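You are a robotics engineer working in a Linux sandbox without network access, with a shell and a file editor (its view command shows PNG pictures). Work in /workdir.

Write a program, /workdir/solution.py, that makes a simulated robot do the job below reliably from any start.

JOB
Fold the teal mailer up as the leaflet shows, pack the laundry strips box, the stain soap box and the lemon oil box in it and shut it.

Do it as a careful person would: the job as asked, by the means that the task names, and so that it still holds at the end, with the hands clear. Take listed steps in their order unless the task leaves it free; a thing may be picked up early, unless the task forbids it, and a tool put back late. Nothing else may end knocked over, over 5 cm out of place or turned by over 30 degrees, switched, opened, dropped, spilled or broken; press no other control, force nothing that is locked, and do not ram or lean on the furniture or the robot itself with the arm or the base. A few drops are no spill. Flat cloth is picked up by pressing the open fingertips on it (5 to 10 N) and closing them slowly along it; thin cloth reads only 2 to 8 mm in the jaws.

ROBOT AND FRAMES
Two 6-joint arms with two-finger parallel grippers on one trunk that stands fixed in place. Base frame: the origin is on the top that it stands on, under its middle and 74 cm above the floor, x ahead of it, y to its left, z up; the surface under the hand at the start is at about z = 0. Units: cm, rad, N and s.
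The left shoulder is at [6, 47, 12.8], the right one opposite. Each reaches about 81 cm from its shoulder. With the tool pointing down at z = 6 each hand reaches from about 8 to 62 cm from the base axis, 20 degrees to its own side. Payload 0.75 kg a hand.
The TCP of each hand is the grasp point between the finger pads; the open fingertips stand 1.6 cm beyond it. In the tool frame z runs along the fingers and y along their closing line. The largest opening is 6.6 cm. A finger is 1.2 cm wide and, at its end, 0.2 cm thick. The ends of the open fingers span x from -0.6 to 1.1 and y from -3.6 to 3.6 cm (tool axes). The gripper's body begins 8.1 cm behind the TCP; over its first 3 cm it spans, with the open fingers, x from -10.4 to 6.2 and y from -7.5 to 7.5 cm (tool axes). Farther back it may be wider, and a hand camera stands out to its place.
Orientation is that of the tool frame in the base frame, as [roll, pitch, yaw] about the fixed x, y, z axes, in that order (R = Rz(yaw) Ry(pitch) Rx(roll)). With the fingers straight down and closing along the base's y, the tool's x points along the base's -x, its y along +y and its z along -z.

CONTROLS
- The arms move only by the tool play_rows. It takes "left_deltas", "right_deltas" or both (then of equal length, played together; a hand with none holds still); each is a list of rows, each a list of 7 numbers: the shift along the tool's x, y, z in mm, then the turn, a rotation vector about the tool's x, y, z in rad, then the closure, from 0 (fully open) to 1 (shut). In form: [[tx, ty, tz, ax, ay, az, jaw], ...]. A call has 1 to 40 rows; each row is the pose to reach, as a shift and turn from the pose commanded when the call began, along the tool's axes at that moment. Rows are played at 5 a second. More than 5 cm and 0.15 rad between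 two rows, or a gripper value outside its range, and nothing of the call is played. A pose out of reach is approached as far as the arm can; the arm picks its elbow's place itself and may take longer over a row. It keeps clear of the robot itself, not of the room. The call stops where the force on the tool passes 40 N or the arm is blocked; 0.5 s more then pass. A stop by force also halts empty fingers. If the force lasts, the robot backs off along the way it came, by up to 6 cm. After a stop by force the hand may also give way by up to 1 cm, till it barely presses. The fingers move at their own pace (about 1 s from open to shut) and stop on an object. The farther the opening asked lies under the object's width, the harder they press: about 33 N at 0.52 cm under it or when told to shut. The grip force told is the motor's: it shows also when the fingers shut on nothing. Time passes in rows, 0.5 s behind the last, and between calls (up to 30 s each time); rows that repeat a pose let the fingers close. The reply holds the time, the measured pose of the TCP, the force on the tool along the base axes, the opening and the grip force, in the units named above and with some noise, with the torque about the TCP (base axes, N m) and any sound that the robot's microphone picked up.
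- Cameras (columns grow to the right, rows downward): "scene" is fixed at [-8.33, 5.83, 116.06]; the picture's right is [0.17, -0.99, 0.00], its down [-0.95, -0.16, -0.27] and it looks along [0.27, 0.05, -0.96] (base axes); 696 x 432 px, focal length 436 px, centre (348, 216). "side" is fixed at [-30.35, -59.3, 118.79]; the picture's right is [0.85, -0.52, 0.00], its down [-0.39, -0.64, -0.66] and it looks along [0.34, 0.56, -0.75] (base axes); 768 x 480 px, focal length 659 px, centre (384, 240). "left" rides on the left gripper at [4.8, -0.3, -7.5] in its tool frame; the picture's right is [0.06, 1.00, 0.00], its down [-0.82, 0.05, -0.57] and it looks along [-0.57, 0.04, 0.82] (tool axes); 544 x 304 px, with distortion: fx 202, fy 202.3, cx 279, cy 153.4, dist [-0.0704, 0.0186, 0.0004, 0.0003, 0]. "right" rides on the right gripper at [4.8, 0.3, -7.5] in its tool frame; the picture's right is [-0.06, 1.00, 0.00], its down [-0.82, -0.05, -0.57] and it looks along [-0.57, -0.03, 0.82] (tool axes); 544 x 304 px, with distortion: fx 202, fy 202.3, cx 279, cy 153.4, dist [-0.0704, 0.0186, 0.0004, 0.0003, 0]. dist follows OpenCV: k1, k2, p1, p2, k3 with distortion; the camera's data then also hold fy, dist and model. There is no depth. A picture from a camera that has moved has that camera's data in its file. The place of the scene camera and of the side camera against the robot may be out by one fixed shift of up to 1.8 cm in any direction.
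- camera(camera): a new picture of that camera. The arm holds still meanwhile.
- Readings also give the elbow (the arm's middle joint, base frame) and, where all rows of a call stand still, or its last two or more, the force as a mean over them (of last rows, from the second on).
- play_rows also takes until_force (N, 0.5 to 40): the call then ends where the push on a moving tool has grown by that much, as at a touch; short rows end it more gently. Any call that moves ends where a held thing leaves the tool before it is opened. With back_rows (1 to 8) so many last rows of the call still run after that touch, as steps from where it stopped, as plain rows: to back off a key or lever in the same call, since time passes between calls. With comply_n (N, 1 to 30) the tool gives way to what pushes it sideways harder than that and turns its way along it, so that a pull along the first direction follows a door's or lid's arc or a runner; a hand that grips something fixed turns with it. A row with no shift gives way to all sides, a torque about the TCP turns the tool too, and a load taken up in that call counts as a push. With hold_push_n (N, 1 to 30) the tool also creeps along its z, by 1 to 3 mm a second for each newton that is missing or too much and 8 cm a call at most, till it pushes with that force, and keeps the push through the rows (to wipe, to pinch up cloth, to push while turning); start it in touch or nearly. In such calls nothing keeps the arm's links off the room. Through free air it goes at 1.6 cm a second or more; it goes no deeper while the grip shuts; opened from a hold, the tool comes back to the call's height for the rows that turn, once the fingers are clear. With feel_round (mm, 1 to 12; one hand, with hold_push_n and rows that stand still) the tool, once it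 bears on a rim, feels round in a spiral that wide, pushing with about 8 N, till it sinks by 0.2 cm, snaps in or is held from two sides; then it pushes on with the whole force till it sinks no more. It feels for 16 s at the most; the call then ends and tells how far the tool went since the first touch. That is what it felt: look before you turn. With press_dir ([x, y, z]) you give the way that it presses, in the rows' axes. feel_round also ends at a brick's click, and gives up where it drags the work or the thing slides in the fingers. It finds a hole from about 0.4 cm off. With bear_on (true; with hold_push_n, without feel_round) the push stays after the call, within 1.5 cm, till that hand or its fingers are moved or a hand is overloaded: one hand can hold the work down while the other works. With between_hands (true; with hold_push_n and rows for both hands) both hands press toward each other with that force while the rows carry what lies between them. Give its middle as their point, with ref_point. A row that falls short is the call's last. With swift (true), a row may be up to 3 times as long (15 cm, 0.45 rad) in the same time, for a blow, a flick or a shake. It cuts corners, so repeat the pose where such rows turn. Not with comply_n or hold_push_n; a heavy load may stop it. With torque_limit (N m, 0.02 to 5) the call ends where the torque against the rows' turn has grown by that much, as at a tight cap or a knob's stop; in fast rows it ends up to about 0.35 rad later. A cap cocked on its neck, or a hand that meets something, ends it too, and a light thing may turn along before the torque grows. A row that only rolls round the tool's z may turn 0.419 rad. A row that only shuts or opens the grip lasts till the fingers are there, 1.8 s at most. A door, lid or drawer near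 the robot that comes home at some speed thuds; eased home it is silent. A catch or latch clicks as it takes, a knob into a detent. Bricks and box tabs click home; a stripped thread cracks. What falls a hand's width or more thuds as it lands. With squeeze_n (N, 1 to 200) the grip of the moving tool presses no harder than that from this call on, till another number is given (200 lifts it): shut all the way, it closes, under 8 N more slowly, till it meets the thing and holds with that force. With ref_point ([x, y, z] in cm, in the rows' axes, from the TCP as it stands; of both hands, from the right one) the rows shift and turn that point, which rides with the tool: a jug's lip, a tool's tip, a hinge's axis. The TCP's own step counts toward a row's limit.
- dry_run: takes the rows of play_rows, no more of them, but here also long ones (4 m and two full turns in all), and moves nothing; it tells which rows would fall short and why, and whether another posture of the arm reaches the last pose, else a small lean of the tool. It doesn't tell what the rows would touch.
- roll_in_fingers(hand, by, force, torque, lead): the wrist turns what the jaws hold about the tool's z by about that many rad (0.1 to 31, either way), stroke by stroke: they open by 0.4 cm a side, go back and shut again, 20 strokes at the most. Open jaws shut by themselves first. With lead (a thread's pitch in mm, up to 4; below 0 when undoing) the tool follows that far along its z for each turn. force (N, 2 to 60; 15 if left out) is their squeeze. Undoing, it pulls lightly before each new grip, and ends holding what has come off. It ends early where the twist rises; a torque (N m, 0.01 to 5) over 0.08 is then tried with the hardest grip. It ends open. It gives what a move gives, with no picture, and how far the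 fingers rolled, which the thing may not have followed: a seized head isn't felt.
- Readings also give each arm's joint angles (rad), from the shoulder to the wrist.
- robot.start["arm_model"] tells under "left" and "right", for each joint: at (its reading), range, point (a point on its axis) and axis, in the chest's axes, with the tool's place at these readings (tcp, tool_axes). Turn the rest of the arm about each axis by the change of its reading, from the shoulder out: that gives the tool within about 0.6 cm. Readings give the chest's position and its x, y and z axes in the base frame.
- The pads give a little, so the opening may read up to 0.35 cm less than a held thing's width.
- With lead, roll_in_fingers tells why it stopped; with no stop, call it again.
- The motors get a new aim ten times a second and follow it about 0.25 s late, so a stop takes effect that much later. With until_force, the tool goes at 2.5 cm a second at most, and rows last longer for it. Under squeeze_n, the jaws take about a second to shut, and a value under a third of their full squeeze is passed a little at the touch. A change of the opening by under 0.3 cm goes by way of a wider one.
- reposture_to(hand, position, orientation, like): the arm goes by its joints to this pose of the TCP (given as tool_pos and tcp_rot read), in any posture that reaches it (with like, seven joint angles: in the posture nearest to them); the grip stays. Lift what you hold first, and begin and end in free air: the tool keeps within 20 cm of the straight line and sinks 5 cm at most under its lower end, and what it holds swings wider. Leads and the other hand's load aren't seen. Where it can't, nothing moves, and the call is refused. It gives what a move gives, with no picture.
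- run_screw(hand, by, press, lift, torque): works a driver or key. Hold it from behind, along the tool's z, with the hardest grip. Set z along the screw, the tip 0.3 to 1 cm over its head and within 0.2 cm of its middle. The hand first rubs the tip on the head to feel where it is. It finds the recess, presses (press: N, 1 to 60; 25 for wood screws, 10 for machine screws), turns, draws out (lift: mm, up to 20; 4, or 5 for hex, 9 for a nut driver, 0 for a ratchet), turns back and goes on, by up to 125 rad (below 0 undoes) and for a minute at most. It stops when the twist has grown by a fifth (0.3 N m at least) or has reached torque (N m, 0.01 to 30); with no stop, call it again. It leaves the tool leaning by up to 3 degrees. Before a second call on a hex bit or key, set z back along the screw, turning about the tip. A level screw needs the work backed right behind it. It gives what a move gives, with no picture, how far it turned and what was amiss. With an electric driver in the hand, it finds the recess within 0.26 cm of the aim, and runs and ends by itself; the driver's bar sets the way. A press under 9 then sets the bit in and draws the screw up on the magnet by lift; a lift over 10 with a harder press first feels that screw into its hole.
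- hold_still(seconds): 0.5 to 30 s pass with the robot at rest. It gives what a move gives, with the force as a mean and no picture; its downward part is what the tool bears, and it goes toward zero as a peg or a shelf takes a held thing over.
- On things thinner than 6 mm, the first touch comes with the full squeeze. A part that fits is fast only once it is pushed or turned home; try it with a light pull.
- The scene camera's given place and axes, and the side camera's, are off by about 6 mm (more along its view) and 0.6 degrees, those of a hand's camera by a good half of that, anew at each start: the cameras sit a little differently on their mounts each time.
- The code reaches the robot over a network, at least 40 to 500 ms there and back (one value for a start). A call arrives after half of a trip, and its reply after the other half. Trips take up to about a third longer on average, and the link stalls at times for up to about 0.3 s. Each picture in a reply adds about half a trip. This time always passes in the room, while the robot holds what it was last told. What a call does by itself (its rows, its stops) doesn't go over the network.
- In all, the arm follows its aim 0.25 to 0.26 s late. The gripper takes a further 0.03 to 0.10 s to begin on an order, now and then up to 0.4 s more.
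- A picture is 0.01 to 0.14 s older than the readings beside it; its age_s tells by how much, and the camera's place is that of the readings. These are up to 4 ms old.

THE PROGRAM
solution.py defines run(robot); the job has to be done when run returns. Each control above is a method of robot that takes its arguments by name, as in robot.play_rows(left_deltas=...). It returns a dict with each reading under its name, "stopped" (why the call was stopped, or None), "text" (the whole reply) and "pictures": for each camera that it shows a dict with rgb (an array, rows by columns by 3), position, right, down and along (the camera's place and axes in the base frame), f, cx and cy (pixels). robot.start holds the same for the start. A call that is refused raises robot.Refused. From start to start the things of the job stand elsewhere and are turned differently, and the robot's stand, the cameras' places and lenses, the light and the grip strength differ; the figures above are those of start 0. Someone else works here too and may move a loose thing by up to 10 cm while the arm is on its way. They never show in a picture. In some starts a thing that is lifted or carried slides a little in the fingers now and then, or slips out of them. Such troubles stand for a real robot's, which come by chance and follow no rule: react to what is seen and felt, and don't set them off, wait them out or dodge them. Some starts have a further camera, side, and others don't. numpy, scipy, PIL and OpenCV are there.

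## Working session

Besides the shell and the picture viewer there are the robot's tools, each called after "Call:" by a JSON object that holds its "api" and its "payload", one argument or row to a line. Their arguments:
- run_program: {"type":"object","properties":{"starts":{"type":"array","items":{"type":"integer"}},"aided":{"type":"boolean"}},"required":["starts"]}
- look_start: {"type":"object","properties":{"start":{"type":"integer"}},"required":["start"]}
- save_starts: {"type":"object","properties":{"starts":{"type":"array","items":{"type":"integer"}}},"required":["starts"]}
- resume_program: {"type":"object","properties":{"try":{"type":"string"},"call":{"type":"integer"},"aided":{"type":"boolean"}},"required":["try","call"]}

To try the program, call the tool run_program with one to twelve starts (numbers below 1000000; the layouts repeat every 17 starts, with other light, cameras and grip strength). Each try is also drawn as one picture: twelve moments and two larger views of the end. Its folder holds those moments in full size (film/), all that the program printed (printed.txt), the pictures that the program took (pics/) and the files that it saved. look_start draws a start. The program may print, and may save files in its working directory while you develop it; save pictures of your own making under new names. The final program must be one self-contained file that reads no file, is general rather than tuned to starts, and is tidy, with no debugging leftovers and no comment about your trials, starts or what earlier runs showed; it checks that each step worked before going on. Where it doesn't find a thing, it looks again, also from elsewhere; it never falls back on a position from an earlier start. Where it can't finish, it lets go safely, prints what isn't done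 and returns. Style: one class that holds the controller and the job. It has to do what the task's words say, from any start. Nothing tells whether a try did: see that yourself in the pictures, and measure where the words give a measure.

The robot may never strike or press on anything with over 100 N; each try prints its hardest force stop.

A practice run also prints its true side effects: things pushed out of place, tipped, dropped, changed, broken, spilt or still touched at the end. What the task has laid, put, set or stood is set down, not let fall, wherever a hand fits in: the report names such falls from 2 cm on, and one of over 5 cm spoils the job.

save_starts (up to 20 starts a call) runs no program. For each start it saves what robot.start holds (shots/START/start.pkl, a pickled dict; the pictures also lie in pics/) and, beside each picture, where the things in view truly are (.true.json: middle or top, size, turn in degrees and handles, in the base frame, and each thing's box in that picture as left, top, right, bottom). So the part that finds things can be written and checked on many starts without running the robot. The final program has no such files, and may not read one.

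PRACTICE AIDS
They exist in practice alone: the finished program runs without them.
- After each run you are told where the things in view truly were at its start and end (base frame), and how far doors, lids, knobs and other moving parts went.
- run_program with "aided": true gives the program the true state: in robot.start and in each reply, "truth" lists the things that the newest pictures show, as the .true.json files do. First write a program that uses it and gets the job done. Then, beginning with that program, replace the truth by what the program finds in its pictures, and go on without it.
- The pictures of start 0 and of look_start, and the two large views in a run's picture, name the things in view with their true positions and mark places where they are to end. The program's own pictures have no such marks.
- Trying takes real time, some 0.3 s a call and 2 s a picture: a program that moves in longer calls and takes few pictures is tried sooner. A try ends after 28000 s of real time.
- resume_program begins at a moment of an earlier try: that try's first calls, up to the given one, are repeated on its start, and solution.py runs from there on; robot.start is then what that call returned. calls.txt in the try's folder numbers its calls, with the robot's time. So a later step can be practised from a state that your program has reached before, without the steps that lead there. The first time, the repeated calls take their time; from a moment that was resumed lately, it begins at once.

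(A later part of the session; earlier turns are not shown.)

```bash
cd /workdir; cat dev/nav.py dev/ctl.py dev/fake.py dev/plan.py dev/view.py; cat dev/lib.py | head -80
```

```text
from ctl import *
import vis
HULL=A([(0,0,1.2,.5),(0,0,0,1),(0,0,-1.5,1.6),(0,0,-3.2,2.2),(0,0,-5.2,2.9),(-9,0,-11.8,3.0),(-5,0,-12.5,1.8),(5.4,0,-8.2,1.2),(-1,0,-11.5,3.3),(-1,0,-16,3.3),(0,0,-20,3.6)]+[(x,y,-8.6,1.4) for x in(-.8,1.8) for y in(-6.6,-4.6,-2.6,2.6,4.6,6.6)])
QLO=A(-3.0,-1.75,0.15,-2.98,-1.78,-2.98); QHI=A(3.0,1.18,2.75,2.98,2.15,2.98)
def _grid(pts,d=1.5):
    lo,hi=pts[:,:2].min(0),pts[:,:2].max(0); poly=pts[:,:2].astype(np.float32)
    G=[(u,v,.15) for u in np.arange(lo[0]+.3,hi[0],d) for v in np.arange(lo[1]+.3,hi[1],d) if cv2.pointPolygonTest(poly,(float(u),float(v)),False)>0]
    return np.vstack([A(G).reshape(-1,3)]+[np.linspace(a,b,int(np.linalg.norm(a-b)/d)+1,endpoint=False) for a,b in zip(pts,np.roll(pts,-1,0))])
GRID={n:_grid(p[3]) for n,p in vis.PAN.items()}
CEN={'F':(0,-9.85),'B':(0,9.96),'Lid':(0,19.74),'Tk':(0,29.17)}
for g,n in((1,'R'),(-1,'L')): CEN.update({n+'o':(g*13.88,0),n+'t':(g*17.75,0),n+'i':(g*21.61,0),'w'+n:(g*11.87,19.8),'e'+n+'B':(g*12.87,9.8),'e'+n+'F':(g*12.87,-9.8)})
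CEN={k:A(*v,.15) for k,v in CEN.items()}
def spheres(h,q,w=0):
    ax,pt,P,R=axes_points(h,q); S=[P+HULL[:,:3]@R.T,np.linspace(pt[3],pt[2],7)[1:]]; r=[HULL[:,3],np.full(6,3.8)]
    if w>1: S.append(P+A([(0,k*(w/2+y),z) for k in(1,-1) for y,z in((0,1.2),(.6,-1),(1,-3.5))])@R.T); r.append([.5,1.1,1.7]*2)
    return np.vstack(S),np.concatenate(r)
def gap(a,b): return (np.linalg.norm(a[0][:,None]-b[0],axis=2)-a[1][:,None]-b[1]).min()
OTHER={'left':'right','right':'left'}
class N(C):
    def __init__(s,robot):
        super().__init__(robot); s.ang={}
    def look(s,tag='',cams=('scene',)):
        T={}
        for c in cams:
            p=s.pic(c); T.update(s.cur); s.shots.append((tag,c,p,dict(s.cur),dict((k,v) for k,v in s.last.items() if k not in('pictures','truth','text'))))
            s.ang.update({v:s.cur['teal mailer '+k]['now'] for k,v in SHORT.items() if 'teal mailer '+k in s.cur})
        m=s.T['teal mailer']; s.frame_m(); s.infer(T)
        s.log(s.n,tag,'M',m['centre'][:2],m['yaw'],m['tilt'] or '',' '.join(f"{k}={v:.0f}" for k,v in s.ang.items() if abs(v-getattr(s,'told',{}).get(k,0))>=1)); s.told=dict(s.ang)
    def infer(s,T):
        if type(s.r).__name__=="Fake": return
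        seen={v:T['teal mailer '+k] for k,v in SHORT.items() if 'teal mailer '+k in T}; hid=set()
        for n in seen:
            while n!='base':
                if n not in seen: hid.add(n)
                n=vis.PAN[n][0]
        hid=sorted(hid)
        if not hid: return
        def f(x):
            Fr=vis.frames({**s.ang,**dict(zip(hid,x))}); return np.r_[np.concatenate([s.c+s.M@(Fr[n][0]@CEN[n]+Fr[n][1])-t['centre'] for n,t in seen.items()]),0.002*(x-x0)]
        x0=A([s.ang.get(n,0.) for n in hid]); s.ang.update(zip(hid,vis.least_squares(f,x0).x))
    def cloud(s):
        X=np.vstack([GRID[n]@R.T+t for n,(R,t) in vis.frames(s.ang).items()]); return s.c+X@s.M.T,np.full(len(X),0.3)
    def track(s,h,poses):
        """joint path for poses, on the wrist branch with the most room"""
        best=(-9,None)
        for flip in(False,True):
            Q=[ik(h,poses[0][0]-poses[0][1]@TIP,poses[0][1],flip)]
            for p in poses[1:]:
                if Q[-1] is not None: Q.append(ikn(h,p[0]-p[1]@TIP,p[1],Q[-1]))
            if Q[-1] is None: raise ValueError(f'{h} cannot reach {poses[len(Q)-1][0]}')
            Q=np.unwrap(A(Q),axis=0); m=min((Q-QLO).min(),(QHI-Q).min(),np.abs(Q[:,4]).min()-0.22,0.3)-0.01*flip
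            if m>best[0]: best=(m,Q)
        return best
    def dense(s,pts,a=None):
        out=[]; a=a or pts[0]
        for w in pts:
            b=(a[0] if w[0] is None else A(w[0]),a[1] if len(w)<2 or w[1] is None else w[1]); d=lg(a[1].T@b[1]); n=int(max(np.linalg.norm(b[0]-a[0])/2,np.linalg.norm(d)/.1))+1
            out+=[(a[0]+(b[0]-a[0])*j/n,a[1]@rv(d*j/n)) for j in range(1,n+1)]; a=b
        return out
    def room(s,h,q0,q1,obs,w):
        S=[spheres(h,q0+(q1-q0)*t,w) for t in np.linspace(0,1,16)]
        g=A([min(gap(a,obs),(a[0][:,2]-a[1]).min()-1.5) for a in S]); return (g-np.minimum(np.linspace(g[0]-.3,g[0]+12,16),np.minimum(np.linspace(g[-1]+12,g[-1]-.3,16),2.5))).min()
    def goq(s,h,q):
        _,_,P,R=axes_points(h,q); P=P+R@TIP; s.fs[h]=np.clip(s.fs[h]+(q-s.q[h])/0.003,-1,1); s.q[h]=q; j=q*(A(-1,1,1,-1,1,-1) if h=='left' else 1)
        s.aim[h]=(P,R); s.goto(h,*s.motor(h,P,R),like=[float(x) for x in(j[0],j[1],0,*j[2:])])
    def reach_q(s,h,q,w=None):
        o=OTHER[h]; a,c=s.cloud(),spheres(o,s.q[o],6.6*(1-s.jaw[o])); obs=np.vstack([a[0],c[0]]),np.r_[a[1],c[1]]; q0=s.q[h]; ww=max(w or 0,6.6*(1-s.jaw[h]))
        via=[]
        if s.room(h,q0,q,obs,ww)<0:
            sg=1 if h=='left' else -1; cands=[]
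            for t in(0.5,0,1):
                for up in(0.3,0.6):
                    for out in(0,0.35): cands.append([q0+(q-q0)*t+A(sg*out,-up,0,0,0,0)])
            cands+=[[q0+A(sg*out,-up,0,0,0,0),q+A(sg*out,-up,0,0,0,0)] for up in(0.25,0.5) for out in(0,0.3)]
            sc=[min(s.room(h,x,y,obs,ww) for x,y in zip([q0]+v,v+[q])) for v in cands]; k=next((i for i,x in enumerate(sc) if x>=0),int(np.argmax(sc))); via=cands[k]
            if sc[k]<0: s.log('  tight transit',h,round(sc[k],1))
        for v in via: s.goq(h,v)
        s.goq(h,q)
        if w is not None and abs(jw(w)-s.jaw[h])>0.01: s.jaws(h,w)
    def begin(s,h,pts,w=None):
        """go to pts[0] in a posture from which all pts can be run"""
        m,Q=s.track(h,s.dense(pts))
        if m<0: s.log('  joint margin',h,round(m,2),Q.min(0),Q.max(0),np.abs(Q[:,4]).min().round(2))
        s.reach_q(h,Q[0],w)
    def go(s,h,P,R,w=None): s.begin(h,[(A(P),R)],w)
    def park(s,h): s.go(h,A(30,42 if h=='left' else -28,24),DOWN)
from lib import *
OFF={'left':rad([1.0,0.4,-1.15,-0.83,3.0,0.33]),'right':rad([1.02,0.36,-0.55,-2.06,-0.79,0.6])}
TIP=A(0,0,1.6); UP=A(0,0,1)
def grav(q,h):
    ax,pt,P,R=axes_points(h,q)
    ms=[(0.8,(pt[1]+pt[2])/2,2),(0.7,(pt[2]+pt[3])/2,3),(0.9,P-R[:,2]*12-R[:,0]*0.8,6)]
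    return A([sum(m*9.81*ax[j]@np.cross(c-pt[j],[0,0,-1])/100 for m,c,k in ms if j<k) for j in range(6)])
FA=rad([.14,.11,.13,.2,.29,.17]); FB=rad([0,.15,.14,.57,.48,.72]); FC=rad([0,.10,.11,.2,0,.3])
def ikn(h,p,R,q0,w=(0,0,0,1,1,1)):
    c=[ik(h,p,R,f) for f in(False,True)]
    return None if c[0] is None else min(c,key=lambda q:np.abs(q-q0)@A(w)+(9 if q[4]<-1.8 else 0))
def jw(w): return float(np.clip(1-w/6.6,0,1))
class C(Bot):
    """poses are (tip between the fingers, R) in the true frame"""
    def __init__(s,robot):
        super().__init__(robot); s.aim={}; s.fs={}; s.q={}
        for h in('left','right'):
            s.aim[h]=s.now(h); s.fs[h]=np.zeros(6); s.q[h]=s.qt(h)
    def qt(s,h): return canon(h,s.last[h+'_joint angles'])+OFF[h]
    def now(s,h):
        p,R=s.pose(h); q0=canon(h,s.last[h+'_joint angles']); q=ikn(h,p,R,q0)
        if q is None or np.abs(q-q0).max()>0.05: q=q0
        _,_,P,R=axes_points(h,q+OFF[h]); return P+R@TIP,R
    def motor(s,h,P,R,F=None):
        q=ikn(h,P-R@TIP,R,s.q[h])
        if q is None: raise ValueError(f'{h} cannot reach {P} {reach(h,P-R@TIP,R):.1f}')
        dq=(q-s.q[h]+np.pi)%(2*np.pi)-np.pi; s.fs[h]=np.clip(s.fs[h]+dq/0.003,-1,1); s.q[h]=q; g=grav(q,h)
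        c=q-OFF[h]-FB*g+s.fs[h]*(FA+FC*np.abs(g))
        if F is not None:
            ax,pt,_,_=axes_points(h,q); c=c+np.cross(ax,(P-pt)/100)@F*A(1/300,1/300,1/300,1/100,1/100,1/80)
        _,_,p,Rr=axes_points(h,c); return p,Rr
    def go(s,h,P,R,w=None):
        if w is not None and abs(jw(w)-s.jaw[h])>0.01: s.jaws(h,w)
        q=ikn(h,A(P)-R@TIP,R,np.zeros(6)*A(1,1,1,1,1,1),(0,0,0,1,0,0.5))
        if q is None: raise ValueError(f'{h} cannot reach {P} {reach(h,A(P)-R@TIP,R):.1f}')
        s.fs[h]=np.clip(s.fs[h]+(q-s.q[h])/0.003,-1,1); s.q[h]=q; j=q*(A(-1,1,1,-1,1,-1) if h=='left' else 1)
        s.aim[h]=(A(P),R); return s.goto(h,*s.motor(h,A(P),R),like=[float(x) for x in(j[0],j[1],0,*j[2:])])
    def jaws(s,h,w,**kw): return Bot.play(s,**{h:[(None,None,jw(w))]*2},**kw)
    def path(s,h,pts,step=1.5,turn=0.09,F=None,**kw):
        """pts: (P,R,width) with None for unchanged"""
        a=(*s.aim[h],s.jaw[h]); rows=[]
        for w in pts:
            b=(a[0] if w[0] is None else A(w[0]),a[1] if len(w)<2 or w[1] is None else w[1],a[2] if len(w)<3 or w[2] is None else jw(w[2]))
            d=lg(a[1].T@b[1]); n=max(1,int(np.ceil(max(np.linalg.norm(b[0]-a[0])/step,np.linalg.norm(d)/turn)-1e-6)))
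            for j in range(1,n+1): rows.append((*s.motor(h,a[0]+(b[0]-a[0])*j/n,a[1]@rv(d*j/n),F),a[2]+(b[2]-a[2])*j/n))
            a=b
        s.aim[h]=a[:2]; r=Bot.play(s,step=4.5,turn=0.14,**{h:rows},**kw)
        if r.get('stopped'): s.aim[h]=s.now(h)
        return r
    def to(s,h,P=None,R=None,w=None,**kw): return s.path(h,[(P,R,w)],**kw)
    def by(s,h,d,**kw): return s.to(h,s.aim[h][0]+A(d),**kw)
    def frame_m(s):
        c,a=true_pose(s.T) if getattr(s,'flat',False) else (A(*s.T['teal mailer']['centre'][:2],0),rad(s.T['teal mailer']['yaw']))
        s.c,s.M=c,Rz(a)
    def W(s,*p): return s.c+s.M@A(*p)
    def ts(s,h,tag=''):
        P,R=s.now(h); a,Ra=s.aim[h]; L=lambda v:s.M.T@v
        s.log(f'{s.n} {tag} {h[0]} uvz',L(P-s.c),'err',L(P-a),'r',np.round(deg(L(lg(R@Ra.T))),1),'F',np.round(L(A(s.last[h+'_force'])),0),'w',s.last[h+'_grip_width'])
    def ori(s,h,P,z,y=None,x=None,prefer=None):
        """tool along z (mailer frame), closing line along +-y, whichever the wrist likes"""
        best=None
        for sg in(1,-1):
            R=s.M@(frame(z,sg*A(y)) if y is not None else framex(z,sg*A(x))); q=ik(h,P-R@TIP,R)
            if q is None: continue
            cost=abs(q[5]) if prefer is None else -R[:,0]@(s.M@A(prefer))
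            if best is None or cost<best[0]: best=(cost,R)
        if best is None: raise ValueError(f'{h} cannot reach {P}')
        return best[1]
    def park(s,h):
        s.go(h,A(30,38 if h=='left' else -25,24),DOWN)
"""kinematics-only stand-in: checks reach, joint ranges and hand clearance of dev/exp.py"""
import sys,os,pickle,traceback; sys.path.insert(0,'/workdir/dev')
from lib import *
import ctl,exp,vis,nav
def hull(p,R): return p+nav.HULL[:,:3]@R.T,nav.HULL[:,3]
class Fake:
    def __init__(s,d):
        s.start=pickle.load(open(d,'rb')); s.l={k:v for k,v in s.start.items() if k not in('pictures',)}; s.n=0
        s.p={h:(A(s.l[h+'_tool_pos']),Rot.from_euler('xyz',s.l[h+'_tcp_rot']).as_matrix()) for h in SH}; s.warn={}
        s.q={h:canon(h,s.l[h+'_joint angles']) for h in SH}
        T={t['name']:t for t in s.l['truth']}; m=T['teal mailer']; s.c,s.M=A(*m['centre'][:2],0),Rz(rad(m['yaw']))
        s.ang={v:T['teal mailer '+k]['now'] for k,v in SHORT.items() if 'teal mailer '+k in T}
    def card(s,h,p,R):
        a,ra=hull(p,R); a=(a[1:]-s.c)@s.M; ra=ra[1:]
        for n,(Rp,t) in vis.frames(s.ang).items():
            x=(a-t)@Rp; poly=vis.PAN[n][3][:,:2].astype(np.float32)
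            for i in np.where(np.abs(x[:,2]-.15)<ra)[0]:
                d=np.hypot(max(0,-cv2.pointPolygonTest(poly,(float(x[i,0]),float(x[i,1])),True)),x[i,2]-.15)-ra[i]
                if d<-0.2 and i>0: s.warn[s.n,h,n]=min((round(float(d),1),int(i)+1),s.warn.get((s.n,h,n),(9,0)))
    def set(s,h,p,R,like=None):
        q=ctl.ikn(h,p,R,s.q[h] if like is None else canon(h,like)); s.p[h]=(p,R); s.card(h,p,R)
        if q is None: print('call',s.n,h,'unreachable',p); return
        jump=like is None and np.abs(q-s.q[h]).max()>0.5; s.q[h]=q
        if jump or abs(q[3])>2.9 or abs(q[5])>2.9 or not .25<abs(q[4])<2.15 or q[1]>1.2 or q[2]<0.3: s.warn[s.n,h,'q']=np.round(q,2)
        j=q*(A(-1,1,1,-1,1,-1) if h=='left' else 1); s.l[h+'_joint angles']=[j[0],j[1],0,*j[2:]]; s.l[h+'_tool_pos']=p; s.l[h+'_tcp_rot']=Rot.from_matrix(R).as_euler('xyz')
        (a,ra),(b,rb)=hull(*s.p['left']),hull(*s.p['right']); d=(np.linalg.norm(a[:,None]-b,axis=2)-ra[:,None]-rb).min()
        if d<1.5: s.warn[s.n,'clear']=min(round(d,1),s.warn.get((s.n,'clear'),9))
        a,ra=hull(p,R); z=(a[1:,2]-ra[1:]).min()
        if z<0.0: s.warn[s.n,h,'table']=round(z,1)
    def reposture_to(s,hand,position,orientation,**k): s.n+=1; s.set(hand,A(position),Rot.from_euler('xyz',orientation).as_matrix(),k.get('like')); return dict(s.l)
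    def play_rows(s,**k):
        s.n+=1; p0=dict(s.p)
        for h in SH:
            for r in k.get(h+'_deltas',[]): s.set(h,p0[h][0]+p0[h][1]@A(r[:3])/10,p0[h][1]@rv(r[3:6])); s.l[h+'_grip_width']=6.6*(1-r[6])
        return dict(s.l)
    def place(s,c,yaw):
        m=next(t for t in s.l['truth'] if t['name']=='teal mailer'); m['centre']=[*c,.2]; m['yaw']=yaw; s.c,s.M=A(*c,0),Rz(rad(yaw))
    def hold_still(s,**k): s.n+=1; return dict(s.l)
    def camera(s,camera): s.n+=1; return dict(truth=s.l.get('truth'),pictures={camera:None})
if __name__=='__main__':
    os.chdir('/workdir/tmp'); f=Fake(sys.argv[1] if len(sys.argv)>1 else 'fake.pkl'); b=nav.N(f)
    try: exp.go(b)
    except Exception: print(traceback.format_exc()[-600:])
    print(''.join(l for l in open('log.txt') if l.startswith('  ')),'calls',f.n); print('; '.join(f"{' '.join(map(str,k))} {v}" for k,v in f.warn.items() if k[-1] in('q','table','clear') or v[1]>4))
from ops import *
def ikv(h,P,R):
    """P tip (...,3), R (...,3,3) -> q (...,6), nan when out of reach"""
    w=P-(L3+1.6)*R[...,2]-SH[h]; psi=np.arctan2(w[...,1],w[...,0]); r=np.hypot(w[...,0],w[...,1]); c=(r*r+w[...,2]**2-L1*L1-L2*L2)/(2*L1*L2)
    e=np.arccos(np.clip(c,-1,1)); a=np.arctan2(r,w[...,2])-np.arctan2(L2*np.sin(e),L1+L2*c); t=a+e
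    cp,sp,ct,st=np.cos(psi),np.sin(psi),np.cos(t),np.sin(t); F=np.stack([np.stack([cp*ct,sp*ct,-st],-1),np.stack([-sp,cp,0*t],-1),np.stack([cp*st,sp*st,ct],-1)],-2); Q=F@R
    return np.stack([psi,a-E0,np.where(c>1,1-c,e)+E0,np.arctan2(Q[...,1,2],Q[...,0,2]),np.arccos(np.clip(Q[...,2,2],-1,1)),np.arctan2(Q[...,2,1],-Q[...,2,0])],-1),r
def marg(h,P,R):
    q,r=ikv(h,P,R); best=-9
    for flip in(0,1):
        Q=q.copy()
        if flip: Q[...,3]+=np.pi; Q[...,5]+=np.pi; Q[...,4]*=-1
        Q=np.unwrap((Q+np.pi)%(2*np.pi)-np.pi,axis=-2)
        m=np.minimum(np.minimum(Q-A(-3,-1.75,.55,-2.98,-1.78,-2.98),QHI-Q).min((-1,-2)),np.minimum(np.abs(Q[...,4]).min(-1)-.25,(r.min(-1)-17)/30)); best=np.maximum(best,m)
    return best
def scan(hp,xs=range(20,42,3),ys=range(0,30,3),yaws=range(-135,-44,15)):
    """hp: list of (hand, poses in mailer frame)"""
    G=A([(x,y,a) for a in yaws for y in ys for x in xs]); M=Rot.from_euler('z',G[:,2:],degrees=True).as_matrix(); out=9
    for h,poses in hp:
        P=A([p[0] for p in poses]); R=A([p[1] for p in poses]); out=np.minimum(out,marg(h,np.einsum('gij,nj->gni',M,P)+np.c_[G[:,:2],0*G[:,0]][:,None],M[:,None]@R))
    return G,out
class Local:
    c=np.zeros(3); M=np.eye(3); ang=dict(B=90,Lid=0,Tk=70)
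    def W(s,*p): return A(*p)
def top(G,m,n=4): return (m>0.1).sum(),[(*G[i].astype(int).tolist(),round(float(m[i]),2)) for i in np.argsort(-m)[:n]]
import sys,pickle,glob,os,numpy as np,cv2
def latest(): return sorted(glob.glob('/workdir/runs/*'),key=os.path.getmtime)[-1]
def crop(p,c,size,out):
    d=np.array(c,float)-p['position']; z=d@p['along']; u=p['cx']+p['f']*(d@p['right'])/z; v=p['cy']+p['f']*(d@p['down'])/z
    r=size/2*p['f']/z; k=out[0]/(2*r)
    M=np.array([[k,0,out[0]/2-k*u],[0,k,out[1]/2-k*v]])
    return cv2.warpAffine(p['rgb'],M,out,flags=cv2.INTER_CUBIC)
if __name__=='__main__':
    import argparse
    ap=argparse.ArgumentParser(); ap.add_argument('-r',default=None); ap.add_argument('-s',type=float,default=70); ap.add_argument('-c',default=None); ap.add_argument('-n',type=int,default=3); ap.add_argument('-w',type=int,default=440); ap.add_argument('-i',default=None); ap.add_argument('-k',default=None); ap.add_argument('-q',action='store_true')
    a=ap.parse_args(); d=latest() if a.r is None else glob.glob(f'/workdir/runs/{int(a.r):03d}_*')[0]
    if not a.q: print(d); print(open(d+'/log.txt').read())
    S=pickle.load(open(d+'/shots.pkl','rb')); out=(a.w,int(a.w*0.7)); T=[]; c=[20,10,3]
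    if a.k: S=[s for s in S if s[1] in a.k.split(',')]
    if a.i: S=eval('S['+a.i+']') if ':' in a.i else [S[int(i)] for i in a.i.split(',')]
    for tag,cam,p,tr,last in S:
        if 'teal mailer' in tr: c=np.array(tr['teal mailer']['centre'])+[3,0,4]
        if a.c: c=eval(a.c)
        if cam in('scene','side'): im=crop(p,c,a.s,out)
        else:
            im=p['rgb'][::-1,::-1]; w=int(im.shape[0]/0.7); x=(im.shape[1]-w)//2; im=cv2.resize(im[:,x:x+w],out,interpolation=cv2.INTER_CUBIC)
        im=(255*(im[:,:,::-1]/255.)**0.75).astype(np.uint8).copy(); cv2.putText(im,f'{tag} {cam}',(4,16),0,0.55,(0,0,255),2); T.append(im)
    while len(T)%a.n: T.append(T[0]*0)
    cv2.imwrite('/workdir/tmp/v.png',np.vstack([np.hstack(T[i:i+a.n]) for i in range(0,len(T),a.n)]))
import numpy as np, pickle, os, cv2
from scipy.spatial.transform import Rotation as Rot
np.set_printoptions(precision=2,suppress=True,linewidth=160)
A=lambda *a: np.array(a if len(a)>1 else a[0],float)
unit=lambda v: np.asarray(v,float)/np.linalg.norm(v)
rad=np.radians; deg=np.degrees
def rv(v): return Rot.from_rotvec(v).as_matrix()
def lg(R): return Rot.from_matrix(R).as_rotvec()
def Rz(a): return rv([0,0,a])
def frame(z,y):
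    z=unit(z); y=np.asarray(y,float); y=unit(y-z*(y@z)); return np.column_stack([np.cross(y,z),y,z])
def framex(z,x):
    z=unit(z); x=np.asarray(x,float); x=unit(x-z*(x@z)); return np.column_stack([x,np.cross(z,x),z])
DOWN=frame([0,0,-1],[0,1,0])
SHORT={'right inner wall':'Ri','right wall top':'Rt','right outer wall':'Ro','left inner wall':'Li','left wall top':'Lt','left outer wall':'Lo','front wall':'F','back wall':'B','lid':'Lid','tuck flap':'Tk','right front ear':'eRF','left front ear':'eLF','right back ear':'eRB','left back ear':'eLB','right lid wing':'wR','left lid wing':'wL'}
class Bot:
    def __init__(s,robot):
        s.r=robot; s.last=robot.start; s.T={}; s.n=0; s.out=open('log.txt','w'); s.k=0; s.shots=[]
        s.cmd={}; s.jaw={}
        s.note(robot.start)
        for h in('left','right'):
            if h+'_tool_pos' not in s.last: s.last=s.call('hold_still',seconds=0.5)
            s.cmd[h]=s.pose(h); s.jaw[h]=float(np.clip(1-s.last[h+'_grip_width']/6.6,0,1))
            if s.jaw[h]<0.03: s.jaw[h]=0
            if s.jaw[h]>0.9: s.jaw[h]=1
    def log(s,*a): print(*a,file=s.out,flush=True)
    def note(s,r):
        for t in r.get('truth') or []: s.T[t['name']]=t
        s.cur={t['name']:t for t in r.get('truth') or []} or getattr(s,'cur',{})
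    def call(s,name,**k):
        r=getattr(s.r,name)(**k); s.n+=1; s.note(r)
        if 'left_tool_pos' in r: s.last=r
        if r.get('stopped'): s.log('  STOPPED',s.n,name,r['stopped'].split('(the readings')[0].replace('the force on the tool passed its limit','force'),[canon(h,r[h+'_joint angles']) for h in SH if h+' hand' in r['stopped']])
        for key in r:
            if any(w in key for w in('sound','heard','short','note','out of reach')): s.log('  ',s.n,key,r[key])
        return r
    def pose(s,h): return A(s.last[h+'_tool_pos']),Rot.from_euler('xyz',s.last[h+'_tcp_rot']).as_matrix()
    def tip(s,h,off=(0,0,1.6)):
        p,R=s.pose(h); return p+R@A(off)
    def goto(s,h,p,R,like=None):
        k=dict(like=like) if like is not None else {}
        r=s.call('reposture_to',hand=h,position=[float(x) for x in p],orientation=[float(x) for x in Rot.from_matrix(R).as_euler('xyz')],**k)
        s.cmd[h]=(A(p),R); return r
    def play(s,step=2.0,turn=0.12,**kw):
        """left/right: list of waypoints (p,R,jaw) same count; interpolated together"""
        W={h:kw.pop(h) for h in('left','right') if kw.get(h) is not None}
        kw.pop('left',None);kw.pop('right',None)
        N=max(len(w) for w in W.values())
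        rows={h:[] for h in W}; prev={h:(*s.cmd[h],s.jaw[h]) for h in W}
        for i in range(N):
            nx={}
            for h in W:
                w=W[h][min(i,len(W[h])-1)]
                nx[h]=(prev[h][0] if w[0] is None else A(w[0]),prev[h][1] if w[1] is None else w[1],prev[h][2] if len(w)<3 or w[2] is None else w[2])
            n=max(1,int(np.ceil(max(max(np.linalg.norm(nx[h][0]-prev[h][0])/step,np.linalg.norm(lg(prev[h][1].T@nx[h][1]))/turn) for h in W)-1e-6)))
            for h in W:
                a,b=prev[h],nx[h]; d=lg(a[1].T@b[1])
                for j in range(1,n+1): rows[h].append((a[0]+(b[0]-a[0])*j/n,a[1]@rv(d*j/n),a[2]+(b[2]-a[2])*j/n))
            prev=nx
        M=len(next(iter(rows.values())))
        for i in range(0,M,40):
            k={}
            for h in W:
                p0,R0=s.cmd[h]
                k[h+'_deltas']=[[float(x) for x in(*(R0.T@(p-p0)*10),*lg(R0.T@R),np.clip(j,0,1))] for p,R,j in rows[h][i:i+40]]
            r=s.call('play_rows',**k,**kw)
            for h in W:
                p,R,j=rows[h][i:i+40][-1]; s.cmd[h]=(p,R); s.jaw[h]=j
            if r.get('stopped'):
                for h in W: s.cmd[h]=s.pose(h)
                break
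        return r
    def move(s,h,p=None,R=None,jaw=None,**kw): return s.play(**{h:[(p,R,jaw)]},**kw)
    def grip(s,h,jaw,**kw): return s.play(**{h:[(None,None,jaw)]*2},**kw)
    def st(s,h,tag=''):
        p,R=s.pose(h); c,C=s.cmd[h]
        s.log(f'{s.n} {tag} {h[0]} p',p,'err',p-c,'rerr',deg(lg(R@C.T)),'F',A(s.last[h+'_force']),'w',s.last[h+'_grip_width'])
    def pic(s,c):
        r=s.call('camera',camera=c); return r['pictures'][c]
    def look(s,tag='',cams=('scene',)):
```

View /workdir/start0/pics/000_scene.png

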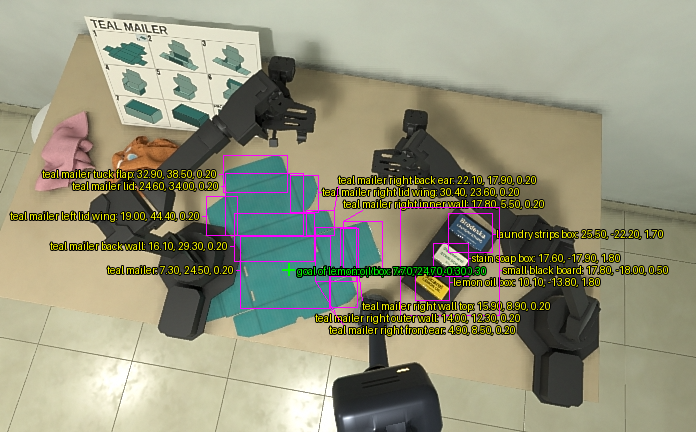

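```bash
cd /workdir; ls runs | tr '\n' ' '; ls runs/049_start2; cat solution.py; cat dev/exp.py; for r in 019 030 032 034 040 043 046 047 048 049; do ls runs/${r}_start2/*.py 2>/dev/null; done; sed -n 80,143p dev/lib.py
```

```text
002_start0 003_start5 004_start5 005_start2 006_start2 007_start2 008_start2 009_start2 010_start2 011_start2 012_start2 013_start2 014_start2 015_start2 016_start2 017_start2 018_start2 019_start2 020_start2 021_start2 022_start2 023_start2 024_start2 025_start2 026_start2 027_start2 028_start2 029_start2 030_start2 031_start2 032_start2 033_start2 034_start2 035_start2 036_start2 037_start2 038_start2 039_start2 040_start2 041_start2 042_start2 043_start2 044_start2 045_start2 046_start2 047_start2 048_start2 049_start2 calls.txt
film
film.png
log.txt
pics
printed.txt
shots.pkl
solution.py
state.pkl
import sys, traceback
sys.path.insert(0,'/workdir/dev')
def run(robot):
    import nav, exp
    b=nav.N(robot)
    try: exp.go(b)
    except Exception: b.log(traceback.format_exc())
    b.save()
from ops import *
def go(b):
    b.look('start',('side','scene')); b.ang.update(B=90)
    shut(b,'left',(-1,20))
runs/019_start2/solution.py
runs/030_start2/solution.py
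runs/032_start2/solution.py
runs/034_start2/solution.py
runs/040_start2/solution.py
runs/043_start2/solution.py
runs/046_start2/solution.py
runs/047_start2/solution.py
runs/048_start2/solution.py
runs/049_start2/solution.py
    def look(s,tag='',cams=('scene',)):
        T={}
        for c in cams:
            p=s.pic(c); T.update(s.cur); s.shots.append((tag,c,p,dict(s.cur),dict((k,v) for k,v in s.last.items() if k not in('pictures','truth','text'))))
        m=T.get('teal mailer')
        s.log(s.n,tag,'M',(m['centre'],m['yaw'],m['tilt']) if m else None,' '.join(f"{v}={T['teal mailer '+k]['now']:.0f}" for k,v in SHORT.items() if 'teal mailer '+k in T and abs(T['teal mailer '+k]['now'])>=1))
    def mail(s):
        m=s.T['teal mailer']; return A(*m['centre'][:2],0),Rz(rad(m['yaw']))
    def save(s):
        pickle.dump(s.shots,open('shots.pkl','wb'))
        pickle.dump((s.cmd,s.jaw,s.n),open('state.pkl','wb'))
SH={'left':A(6,47,12.8),'right':A(6,-47,12.8)}
L1,L2,L3,E0=30.585,30.0,20.0,0.196
def ik(h,p,R,flip=False):
    """joint angles (6) or None; arm plane angle, shoulder, elbow, roll, pitch, roll"""
    w=A(p)-L3*R[:,2]-SH[h]; psi=np.arctan2(w[1],w[0]); r=np.hypot(w[0],w[1]); d=np.hypot(r,w[2])
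    c=(d*d-L1*L1-L2*L2)/(2*L1*L2)
    if abs(c)>1: return None
    e=np.arccos(c); a=np.arctan2(r,w[2])-np.arctan2(L2*np.sin(e),L1+L2*c)
    j1=a-E0; j3=e+E0
    F=Rz(psi)@rv([0,j1+j3,0]); Q=F.T@R
    j4,j5,j6=Rot.from_matrix(Q).as_euler('ZYZ')
    if flip: j4,j5,j6=j4+np.pi,-j5,j6+np.pi
    wrap=lambda x:(x+np.pi)%(2*np.pi)-np.pi
    return A(psi,j1,j3,wrap(j4),j5,wrap(j6))
def reach(h,p,R): return np.linalg.norm(A(p)-L3*R[:,2]-SH[h])
def lean(az,tilt):
    """tool z: tilted from straight down toward azimuth az (deg)"""
    return A(np.sin(rad(tilt))*np.cos(rad(az)),np.sin(rad(tilt))*np.sin(rad(az)),-np.cos(rad(tilt)))
def _servo(s,h,p,R=None,n=3,tol=0.12,**kw):
    R=s.cmd[h][1] if R is None else R
    s.move(h,p,R,**kw)
    for i in range(n):
        e=A(p)-s.pose(h)[0]
        if np.linalg.norm(e)<tol: break
        s.move(h,s.cmd[h][0]+e)
Bot.servo=_servo
def _touch(s,h,f=6,d=4,dirn=(0,0,-1)):
    return s.move(h,s.cmd[h][0]+d*A(dirn),step=0.3,until_force=f)
Bot.touch=_touch
def _press(s,h,f=10,n=6,bear=True):
    R=s.cmd[h][1]
    r=s.play(**{h:[(None,None)]*n},hold_push_n=f,press_dir=[float(x) for x in R.T@A(0,0,-1)],**(dict(bear_on=True) if bear else {}))
    s.cmd[h]=(s.pose(h)[0],R); return r
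Bot.press=_press
def proj(p,X):
    d=np.atleast_2d(X)-p['position']; z=d@p['along']; x=d@p['right']/z; y=d@p['down']/z
    if 'dist' in p:
        k1,k2,p1,p2,_=p['dist']; r=x*x+y*y; g=1+k1*r+k2*r*r; x,y=x*g+2*p1*x*y+p2*(r+2*x*x),y*g+p1*(r+2*y*y)+2*p2*x*y
    return np.stack([p['cx']+p['f']*x,p['cy']+p.get('fy',p['f'])*y],-1)
def true_pose(T):
    """mailer pose refined from part centres"""
    m=T['teal mailer']; P=[];Q=[]
    for n,uv in{'teal mailer':(0,0),'teal mailer lid':(0,19.74),'teal mailer tuck flap':(0,29.17),'teal mailer back wall':(0,9.96),'teal mailer right outer wall':(13.88,0),'teal mailer left outer wall':(-13.88,0),'teal mailer right inner wall':(21.61,0),'teal mailer left inner wall':(-21.61,0),'teal mailer right lid wing':(11.87,19.8),'teal mailer left lid wing':(-11.87,19.8),'teal mailer right back ear':(12.87,9.8),'teal mailer left back ear':(-12.87,9.8)}.items():
        if n in T: P.append(complex(*uv)); Q.append(complex(*T[n]['centre'][:2]))
    P=np.array(P);Q=np.array(Q); a=np.angle(((Q-Q.mean())*np.conj(P-P.mean())).sum()); c=Q.mean()-P.mean()*np.exp(1j*a)
    return A(c.real,c.imag,0),a
def axes_points(h,q):
    """joint axes and points of the canonical arm"""
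    F0=Rz(q[0]); s=SH[h]; e=s+L1*(F0@rv([0,q[1]+E0,0]))[:,2]; F=F0@rv([0,q[1]+q[2],0]); w=e+L2*F[:,2]
    G=F@Rz(q[3]); H=G@rv([0,q[4],0]); R=H@Rz(q[5])
    return A([0,0,1],F0[:,1],F0[:,1],F[:,2],G[:,1],H[:,2]),A(s,s,e,w,w,w),w+L3*R[:,2],R
def canon(h,j):
    j=A(j)[[0,1,3,4,5,6]]; return j*(A(-1,1,1,-1,1,-1) if h=='left' else 1)
```

```bash
cd /workdir; for r in 019 030 032 034; do echo "== $r"; cat runs/${r}_start2/log.txt | cut -c1-170; done
```

```text
== 019
1 start M ([24.2, 15.4, 0.2], -104.0, 0) 
{'H': (-3, -6.4), 'Lp': 6.9, 'f': 14, 'cl': 1.2, 't0': 1.5}
4 down l uvz [ -3.32 -10.39   0.38] err [-0.32 -0.09  0.08] r [-0.2  0.7  0.5] F [-6. -6. 30.] w 6.53
5 down M ([24.2, 15.4, 0.2], -104.0, 0) 
6 shut l uvz [ -3.03 -10.08   0.39] err [-0.03 -0.18  0.09] r [ 0.1  0.3 -0. ] F [-7. -7. 21.] w 5.88
16.7
7 9 l uvz [-3.03 -9.87  0.81] err [-0.03 -0.04 -0.04] r [ 0.2  0.1 -0.1] F [-4. -3. 15.] w 5.29
0.1
8 9 M ([24.6, 15.0, 0.2], -105.0, 0) 
10 again M ([24.6, 15.0, 0.2], -105.0, 0) 
{'H': (0, -6.4), 'Lp': 6.05, 'f': 14, 'cl': 1.3, 't0': 1.5}
14 down l uvz [-0.32 -9.65  0.53] err [-0.32 -0.2   0.23] r [-0.2  0.5 -0. ] F [-7. -4. 38.] w 6.61
15 down M ([24.6, 15.0, 0.2], -105.0, 0) 
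16 shut l uvz [-0.01 -9.76  0.48] err [-0.01 -0.71  0.18] r [-0.7  0.5 -1.5] F [-10.  -9.  28.] w 5.45
4.2
17 9 l uvz [ 0.15 -9.4   0.8 ] err [ 0.15 -0.41  0.09] r [-0.   0.1 -0.5] F [-5. -7. 19.] w 5.16
0.1
18 9 M ([25.1, 14.5, 0.2], -104.0, 0) 
20 again M ([25.2, 14.5, 0.2], -105.0, 0) 
{'H': (-3, -6.4), 'Lp': 6.9, 'f': 14, 'cl': 1.2, 't0': 2.6}
24 down l uvz [ -3.28 -10.47   0.33] err [-0.28 -0.17  0.03] r [-0.2  0.7  0.7] F [-7. -6. 29.] w 6.48
25 down M ([25.2, 14.5, 0.2], -105.0, 0) 
26 shut l uvz [ -2.98 -10.13   0.33] err [ 0.02 -0.23  0.03] r [0.1 0.3 0.2] F [-6. -7. 17.] w 5.85
15.7
27 9 l uvz [ -3.02 -10.05   0.98] err [-0.02 -0.22  0.14] r [0.1 0.3 0.1] F [-5. -6. 18.] w 5.82
16.4
28 9 M ([25.7, 14.0, 0.2], -105.0, 0) F=9
29 18 l uvz [-3.   -9.87  1.56] err [-0.   -0.19  0.19] r [0.  0.1 0.1] F [-5. -6. 20.] w 5.82
16.7
30 18 M ([25.7, 14.0, 0.2], -105.0, 0) F=18
31 33 l uvz [-3.04 -9.39  2.51] err [-0.04 -0.14  0.33] r [-0.   0.2 -0.2] F [-6. -7. 22.] w 5.84
15.9
32 33 M ([25.7, 14.0, 0.2], -105.0, 0) F=33
33 55 l uvz [-3.11 -8.34  3.56] err [-0.11 -0.01  0.49] r [-0.2 -0.4 -0. ] F [-7. -5. 25.] w 5.84
15.6
34 55 M ([25.7, 14.0, 0.2], -105.0, 0) F=54
39 rel M ([25.9, 13.8, 0.2], -105.0, 0) F=20
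  STOPPED 42 play_rows stopped in row 5 (left hand): the force on the tool passed its limit at 40 N (the readings are from after the stop); the commanded pose is now the 
44 top90 l uvz [-2.41 -5.11  4.57] err [0.59 1.29 1.92] r [ 2.7 -2.7 -0.4] F [-6. -2. 25.] w 0.25
[0.31, -0.62, -0.08]
45 top90 M ([27.6, 12.4, 0.2], -106.0, 0) F=81
48 rest90 M ([28.3, 12.2, 0.2], -106.0, 0) F=39
50 top105 l uvz [-2.24 -4.22  5.36] err [0.76 1.53 2.8 ] r [ 3.6 -4.1 -0.1] F [-6. -2. 36.] w 0.8
[0.23, -0.84, -0.21]
51 top105 M ([29.2, 11.9, 0.2], -106.0, 0) F=78
  STOPPED 52 play_rows stopped in row 2 (left hand): the force on the tool passed its limit at 45 N (the readings are from after the stop); the commanded pose is now the 
54 rest105 M ([31.4, 11.3, 0.2], -107.0, 0) F=43
56 top118 l uvz [-2.64 -5.22  2.66] err [0.36 0.01 0.31] r [-0.3 -0.8 -0. ] F [-2. -2.  1.] w 0.0
[-0.04, -0.08, 0.02]
57 top118 M ([30.9, 11.7, 0.2], -107.0, 0) F=27
60 rest118 M ([28.4, 12.9, 0.2], -105.0, 0) F=28
== 030
2 start M [22.1, 14.4] -103.0  F=56 B=58
8 free M [23.0, 14.2] -103.0  
  hold 1.6 (32, 0, 120)
11 hold r uvz [7.21 2.57 0.31] err [ 0.21  0.07 -0.24] r [-0.  -0.5  0. ] F [ 3.  1. 14.] w 0.0
17  l uvz [-0.1  -1.58  3.19] err [-0.1  -0.08 -0.1 ] r [-0.2 -0.1 -0.1] F [-1. -3.  1.] w 3.78
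19 140 M [23.0, 14.3] -103.0  F=27
20  l uvz [ 0.15 -0.81  2.42] err [0.05 0.05 0.01] r [0.1 0.1 0.1] F [-1. -2.  1.] w 3.78
22 155 M [23.0, 14.3] -103.0  
23  l uvz [ 0.3  -0.37  1.88] err [0.2  0.23 0.12] r [ 0.4 -0.4  0. ] F [-1. -1.  1.] w 3.78
25 165 M [23.0, 14.3] -103.0  
26  l uvz [ 0.27 -0.35  1.25] err [0.17 0.11 0.13] r [ 0.2 -0.4 -0.3] F [-0. -1.  4.] w 3.81
28 174 M [23.0, 14.3] -103.0  
34 end M [22.9, 14.2] -103.0  
== 032
2 start M [25.1, 13.4] -113.0  eLF=-2 B=59 F=77 Ro=-4 Rt=10
  hold 1.3 (32, 0, 320)
5 hold r uvz [7.21 2.72 0.34] err [ 0.21  0.22 -0.21] r [ 0.4 -0.6  0.1] F [ 5. -1. 24.] w 0.0
9  l uvz [ 0.27 -3.73  4.02] err [ 0.27 -0.18 -0.  ] r [-0.5 -0.2 -0.4] F [-1. -5.  3.] w 0.01
11 130 M [25.1, 13.5] -113.0  F=132 Ro=0 Rt=-0 eRF=-13
12  l uvz [ 0.37 -3.02  3.36] err [ 0.28 -0.41  0.21] r [-0.5 -0.1 -0.2] F [ -6. -11.  11.] w 0.01
14 145 M [25.1, 13.5] -113.0  eLF=-20 F=144 eRF=-22
15  l uvz [ 0.35 -2.58  2.74] err [ 0.26 -0.56  0.51] r [-0.4 -0.3 -0.4] F [-11. -16.  21.] w 0.01
17 158 M [25.1, 13.5] -113.0  eLF=-56 F=156 eRF=-56
18  l uvz [ 0.35 -2.29  2.11] err [ 0.26 -0.56  0.67] r [-0.5 -0.5 -0.4] F [-14. -21.  28.] w 0.01
20 168 M [25.1, 13.5] -113.0  eLF=-79 F=162 eRF=-79
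  STOPPED 21 play_rows stopped in row 2 (left hand): the force on the tool passed its limit at 45 N (the readings are from after the stop); the commanded pose is now the 
21  l uvz [ 0.41 -2.25  2.28] err [0. 0. 0.] r [0. 0. 0.] F [-3. -4. 10.] w 0.01
23 177 M [25.2, 13.4] -113.0  eLF=-75 F=160 eRF=-75
30 end M [26.8, 12.7] -115.0  eLF=-39 F=93
== 034
2 start M [31.4, 13.0] -88.0  Lt=1 eLF=36 eLB=85 B=55 F=92
11 moved M [27.3, 11.2] -90.0  Lid=-2 B=56 F=91 eRF=26 eRB=80
15 holdF l uvz [-7.   -7.32  4.47] err [-0.   -0.03  0.12] r [ 0.1 -0.2 -0.5] F [3. 1. 8.] w 0.17
17 ear r uvz [ 6.28 -5.07  3.68] err [0.23 0.59 0.1 ] r [ 0.2  0.2 -0.3] F [ 7. -1.  0.] w 0.0
18 ear M [27.4, 11.2] -90.0  F=78 eRF=162
26 done M [27.5, 11.0] -90.0  Lid=1 F=93
31 holdF r uvz [ 7.01 -7.28  4.35] err [ 0.01  0.01 -0.01] r [-0.3 -0.   0. ] F [-7.  2.  5.] w 0.18
34 ear l uvz [-6.17 -5.42  3.55] err [-0.12  0.24 -0.03] r [ 0.3  0.2 -0.3] F [-4. -0. -0.] w 0.0
35 ear M [27.4, 10.9] -90.0  eLF=161 B=56 F=78 eRF=83
43 done M [27.6, 11.1] -90.0  eLF=83 F=92
47 down l uvz [-21.87  -0.39   0.31] err [-0.08 -0.39  0.01] r [-0.7  0.3 -0. ] F [-4. -6. 30.] w 6.59
grip 16.3
49 top 0.1 l uvz [-20.32   0.45   3.39] err [-0.14  0.45  0.69] r [ 0.5 -0.9  0.5] F [-3.  1. 22.] w 5.21
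53 rel M [27.3, 10.6] -90.0  Li=14 Lt=-1 Lid=-1 eLF=81
56 lifted M [27.3, 10.6] -90.0  Lid=1
```

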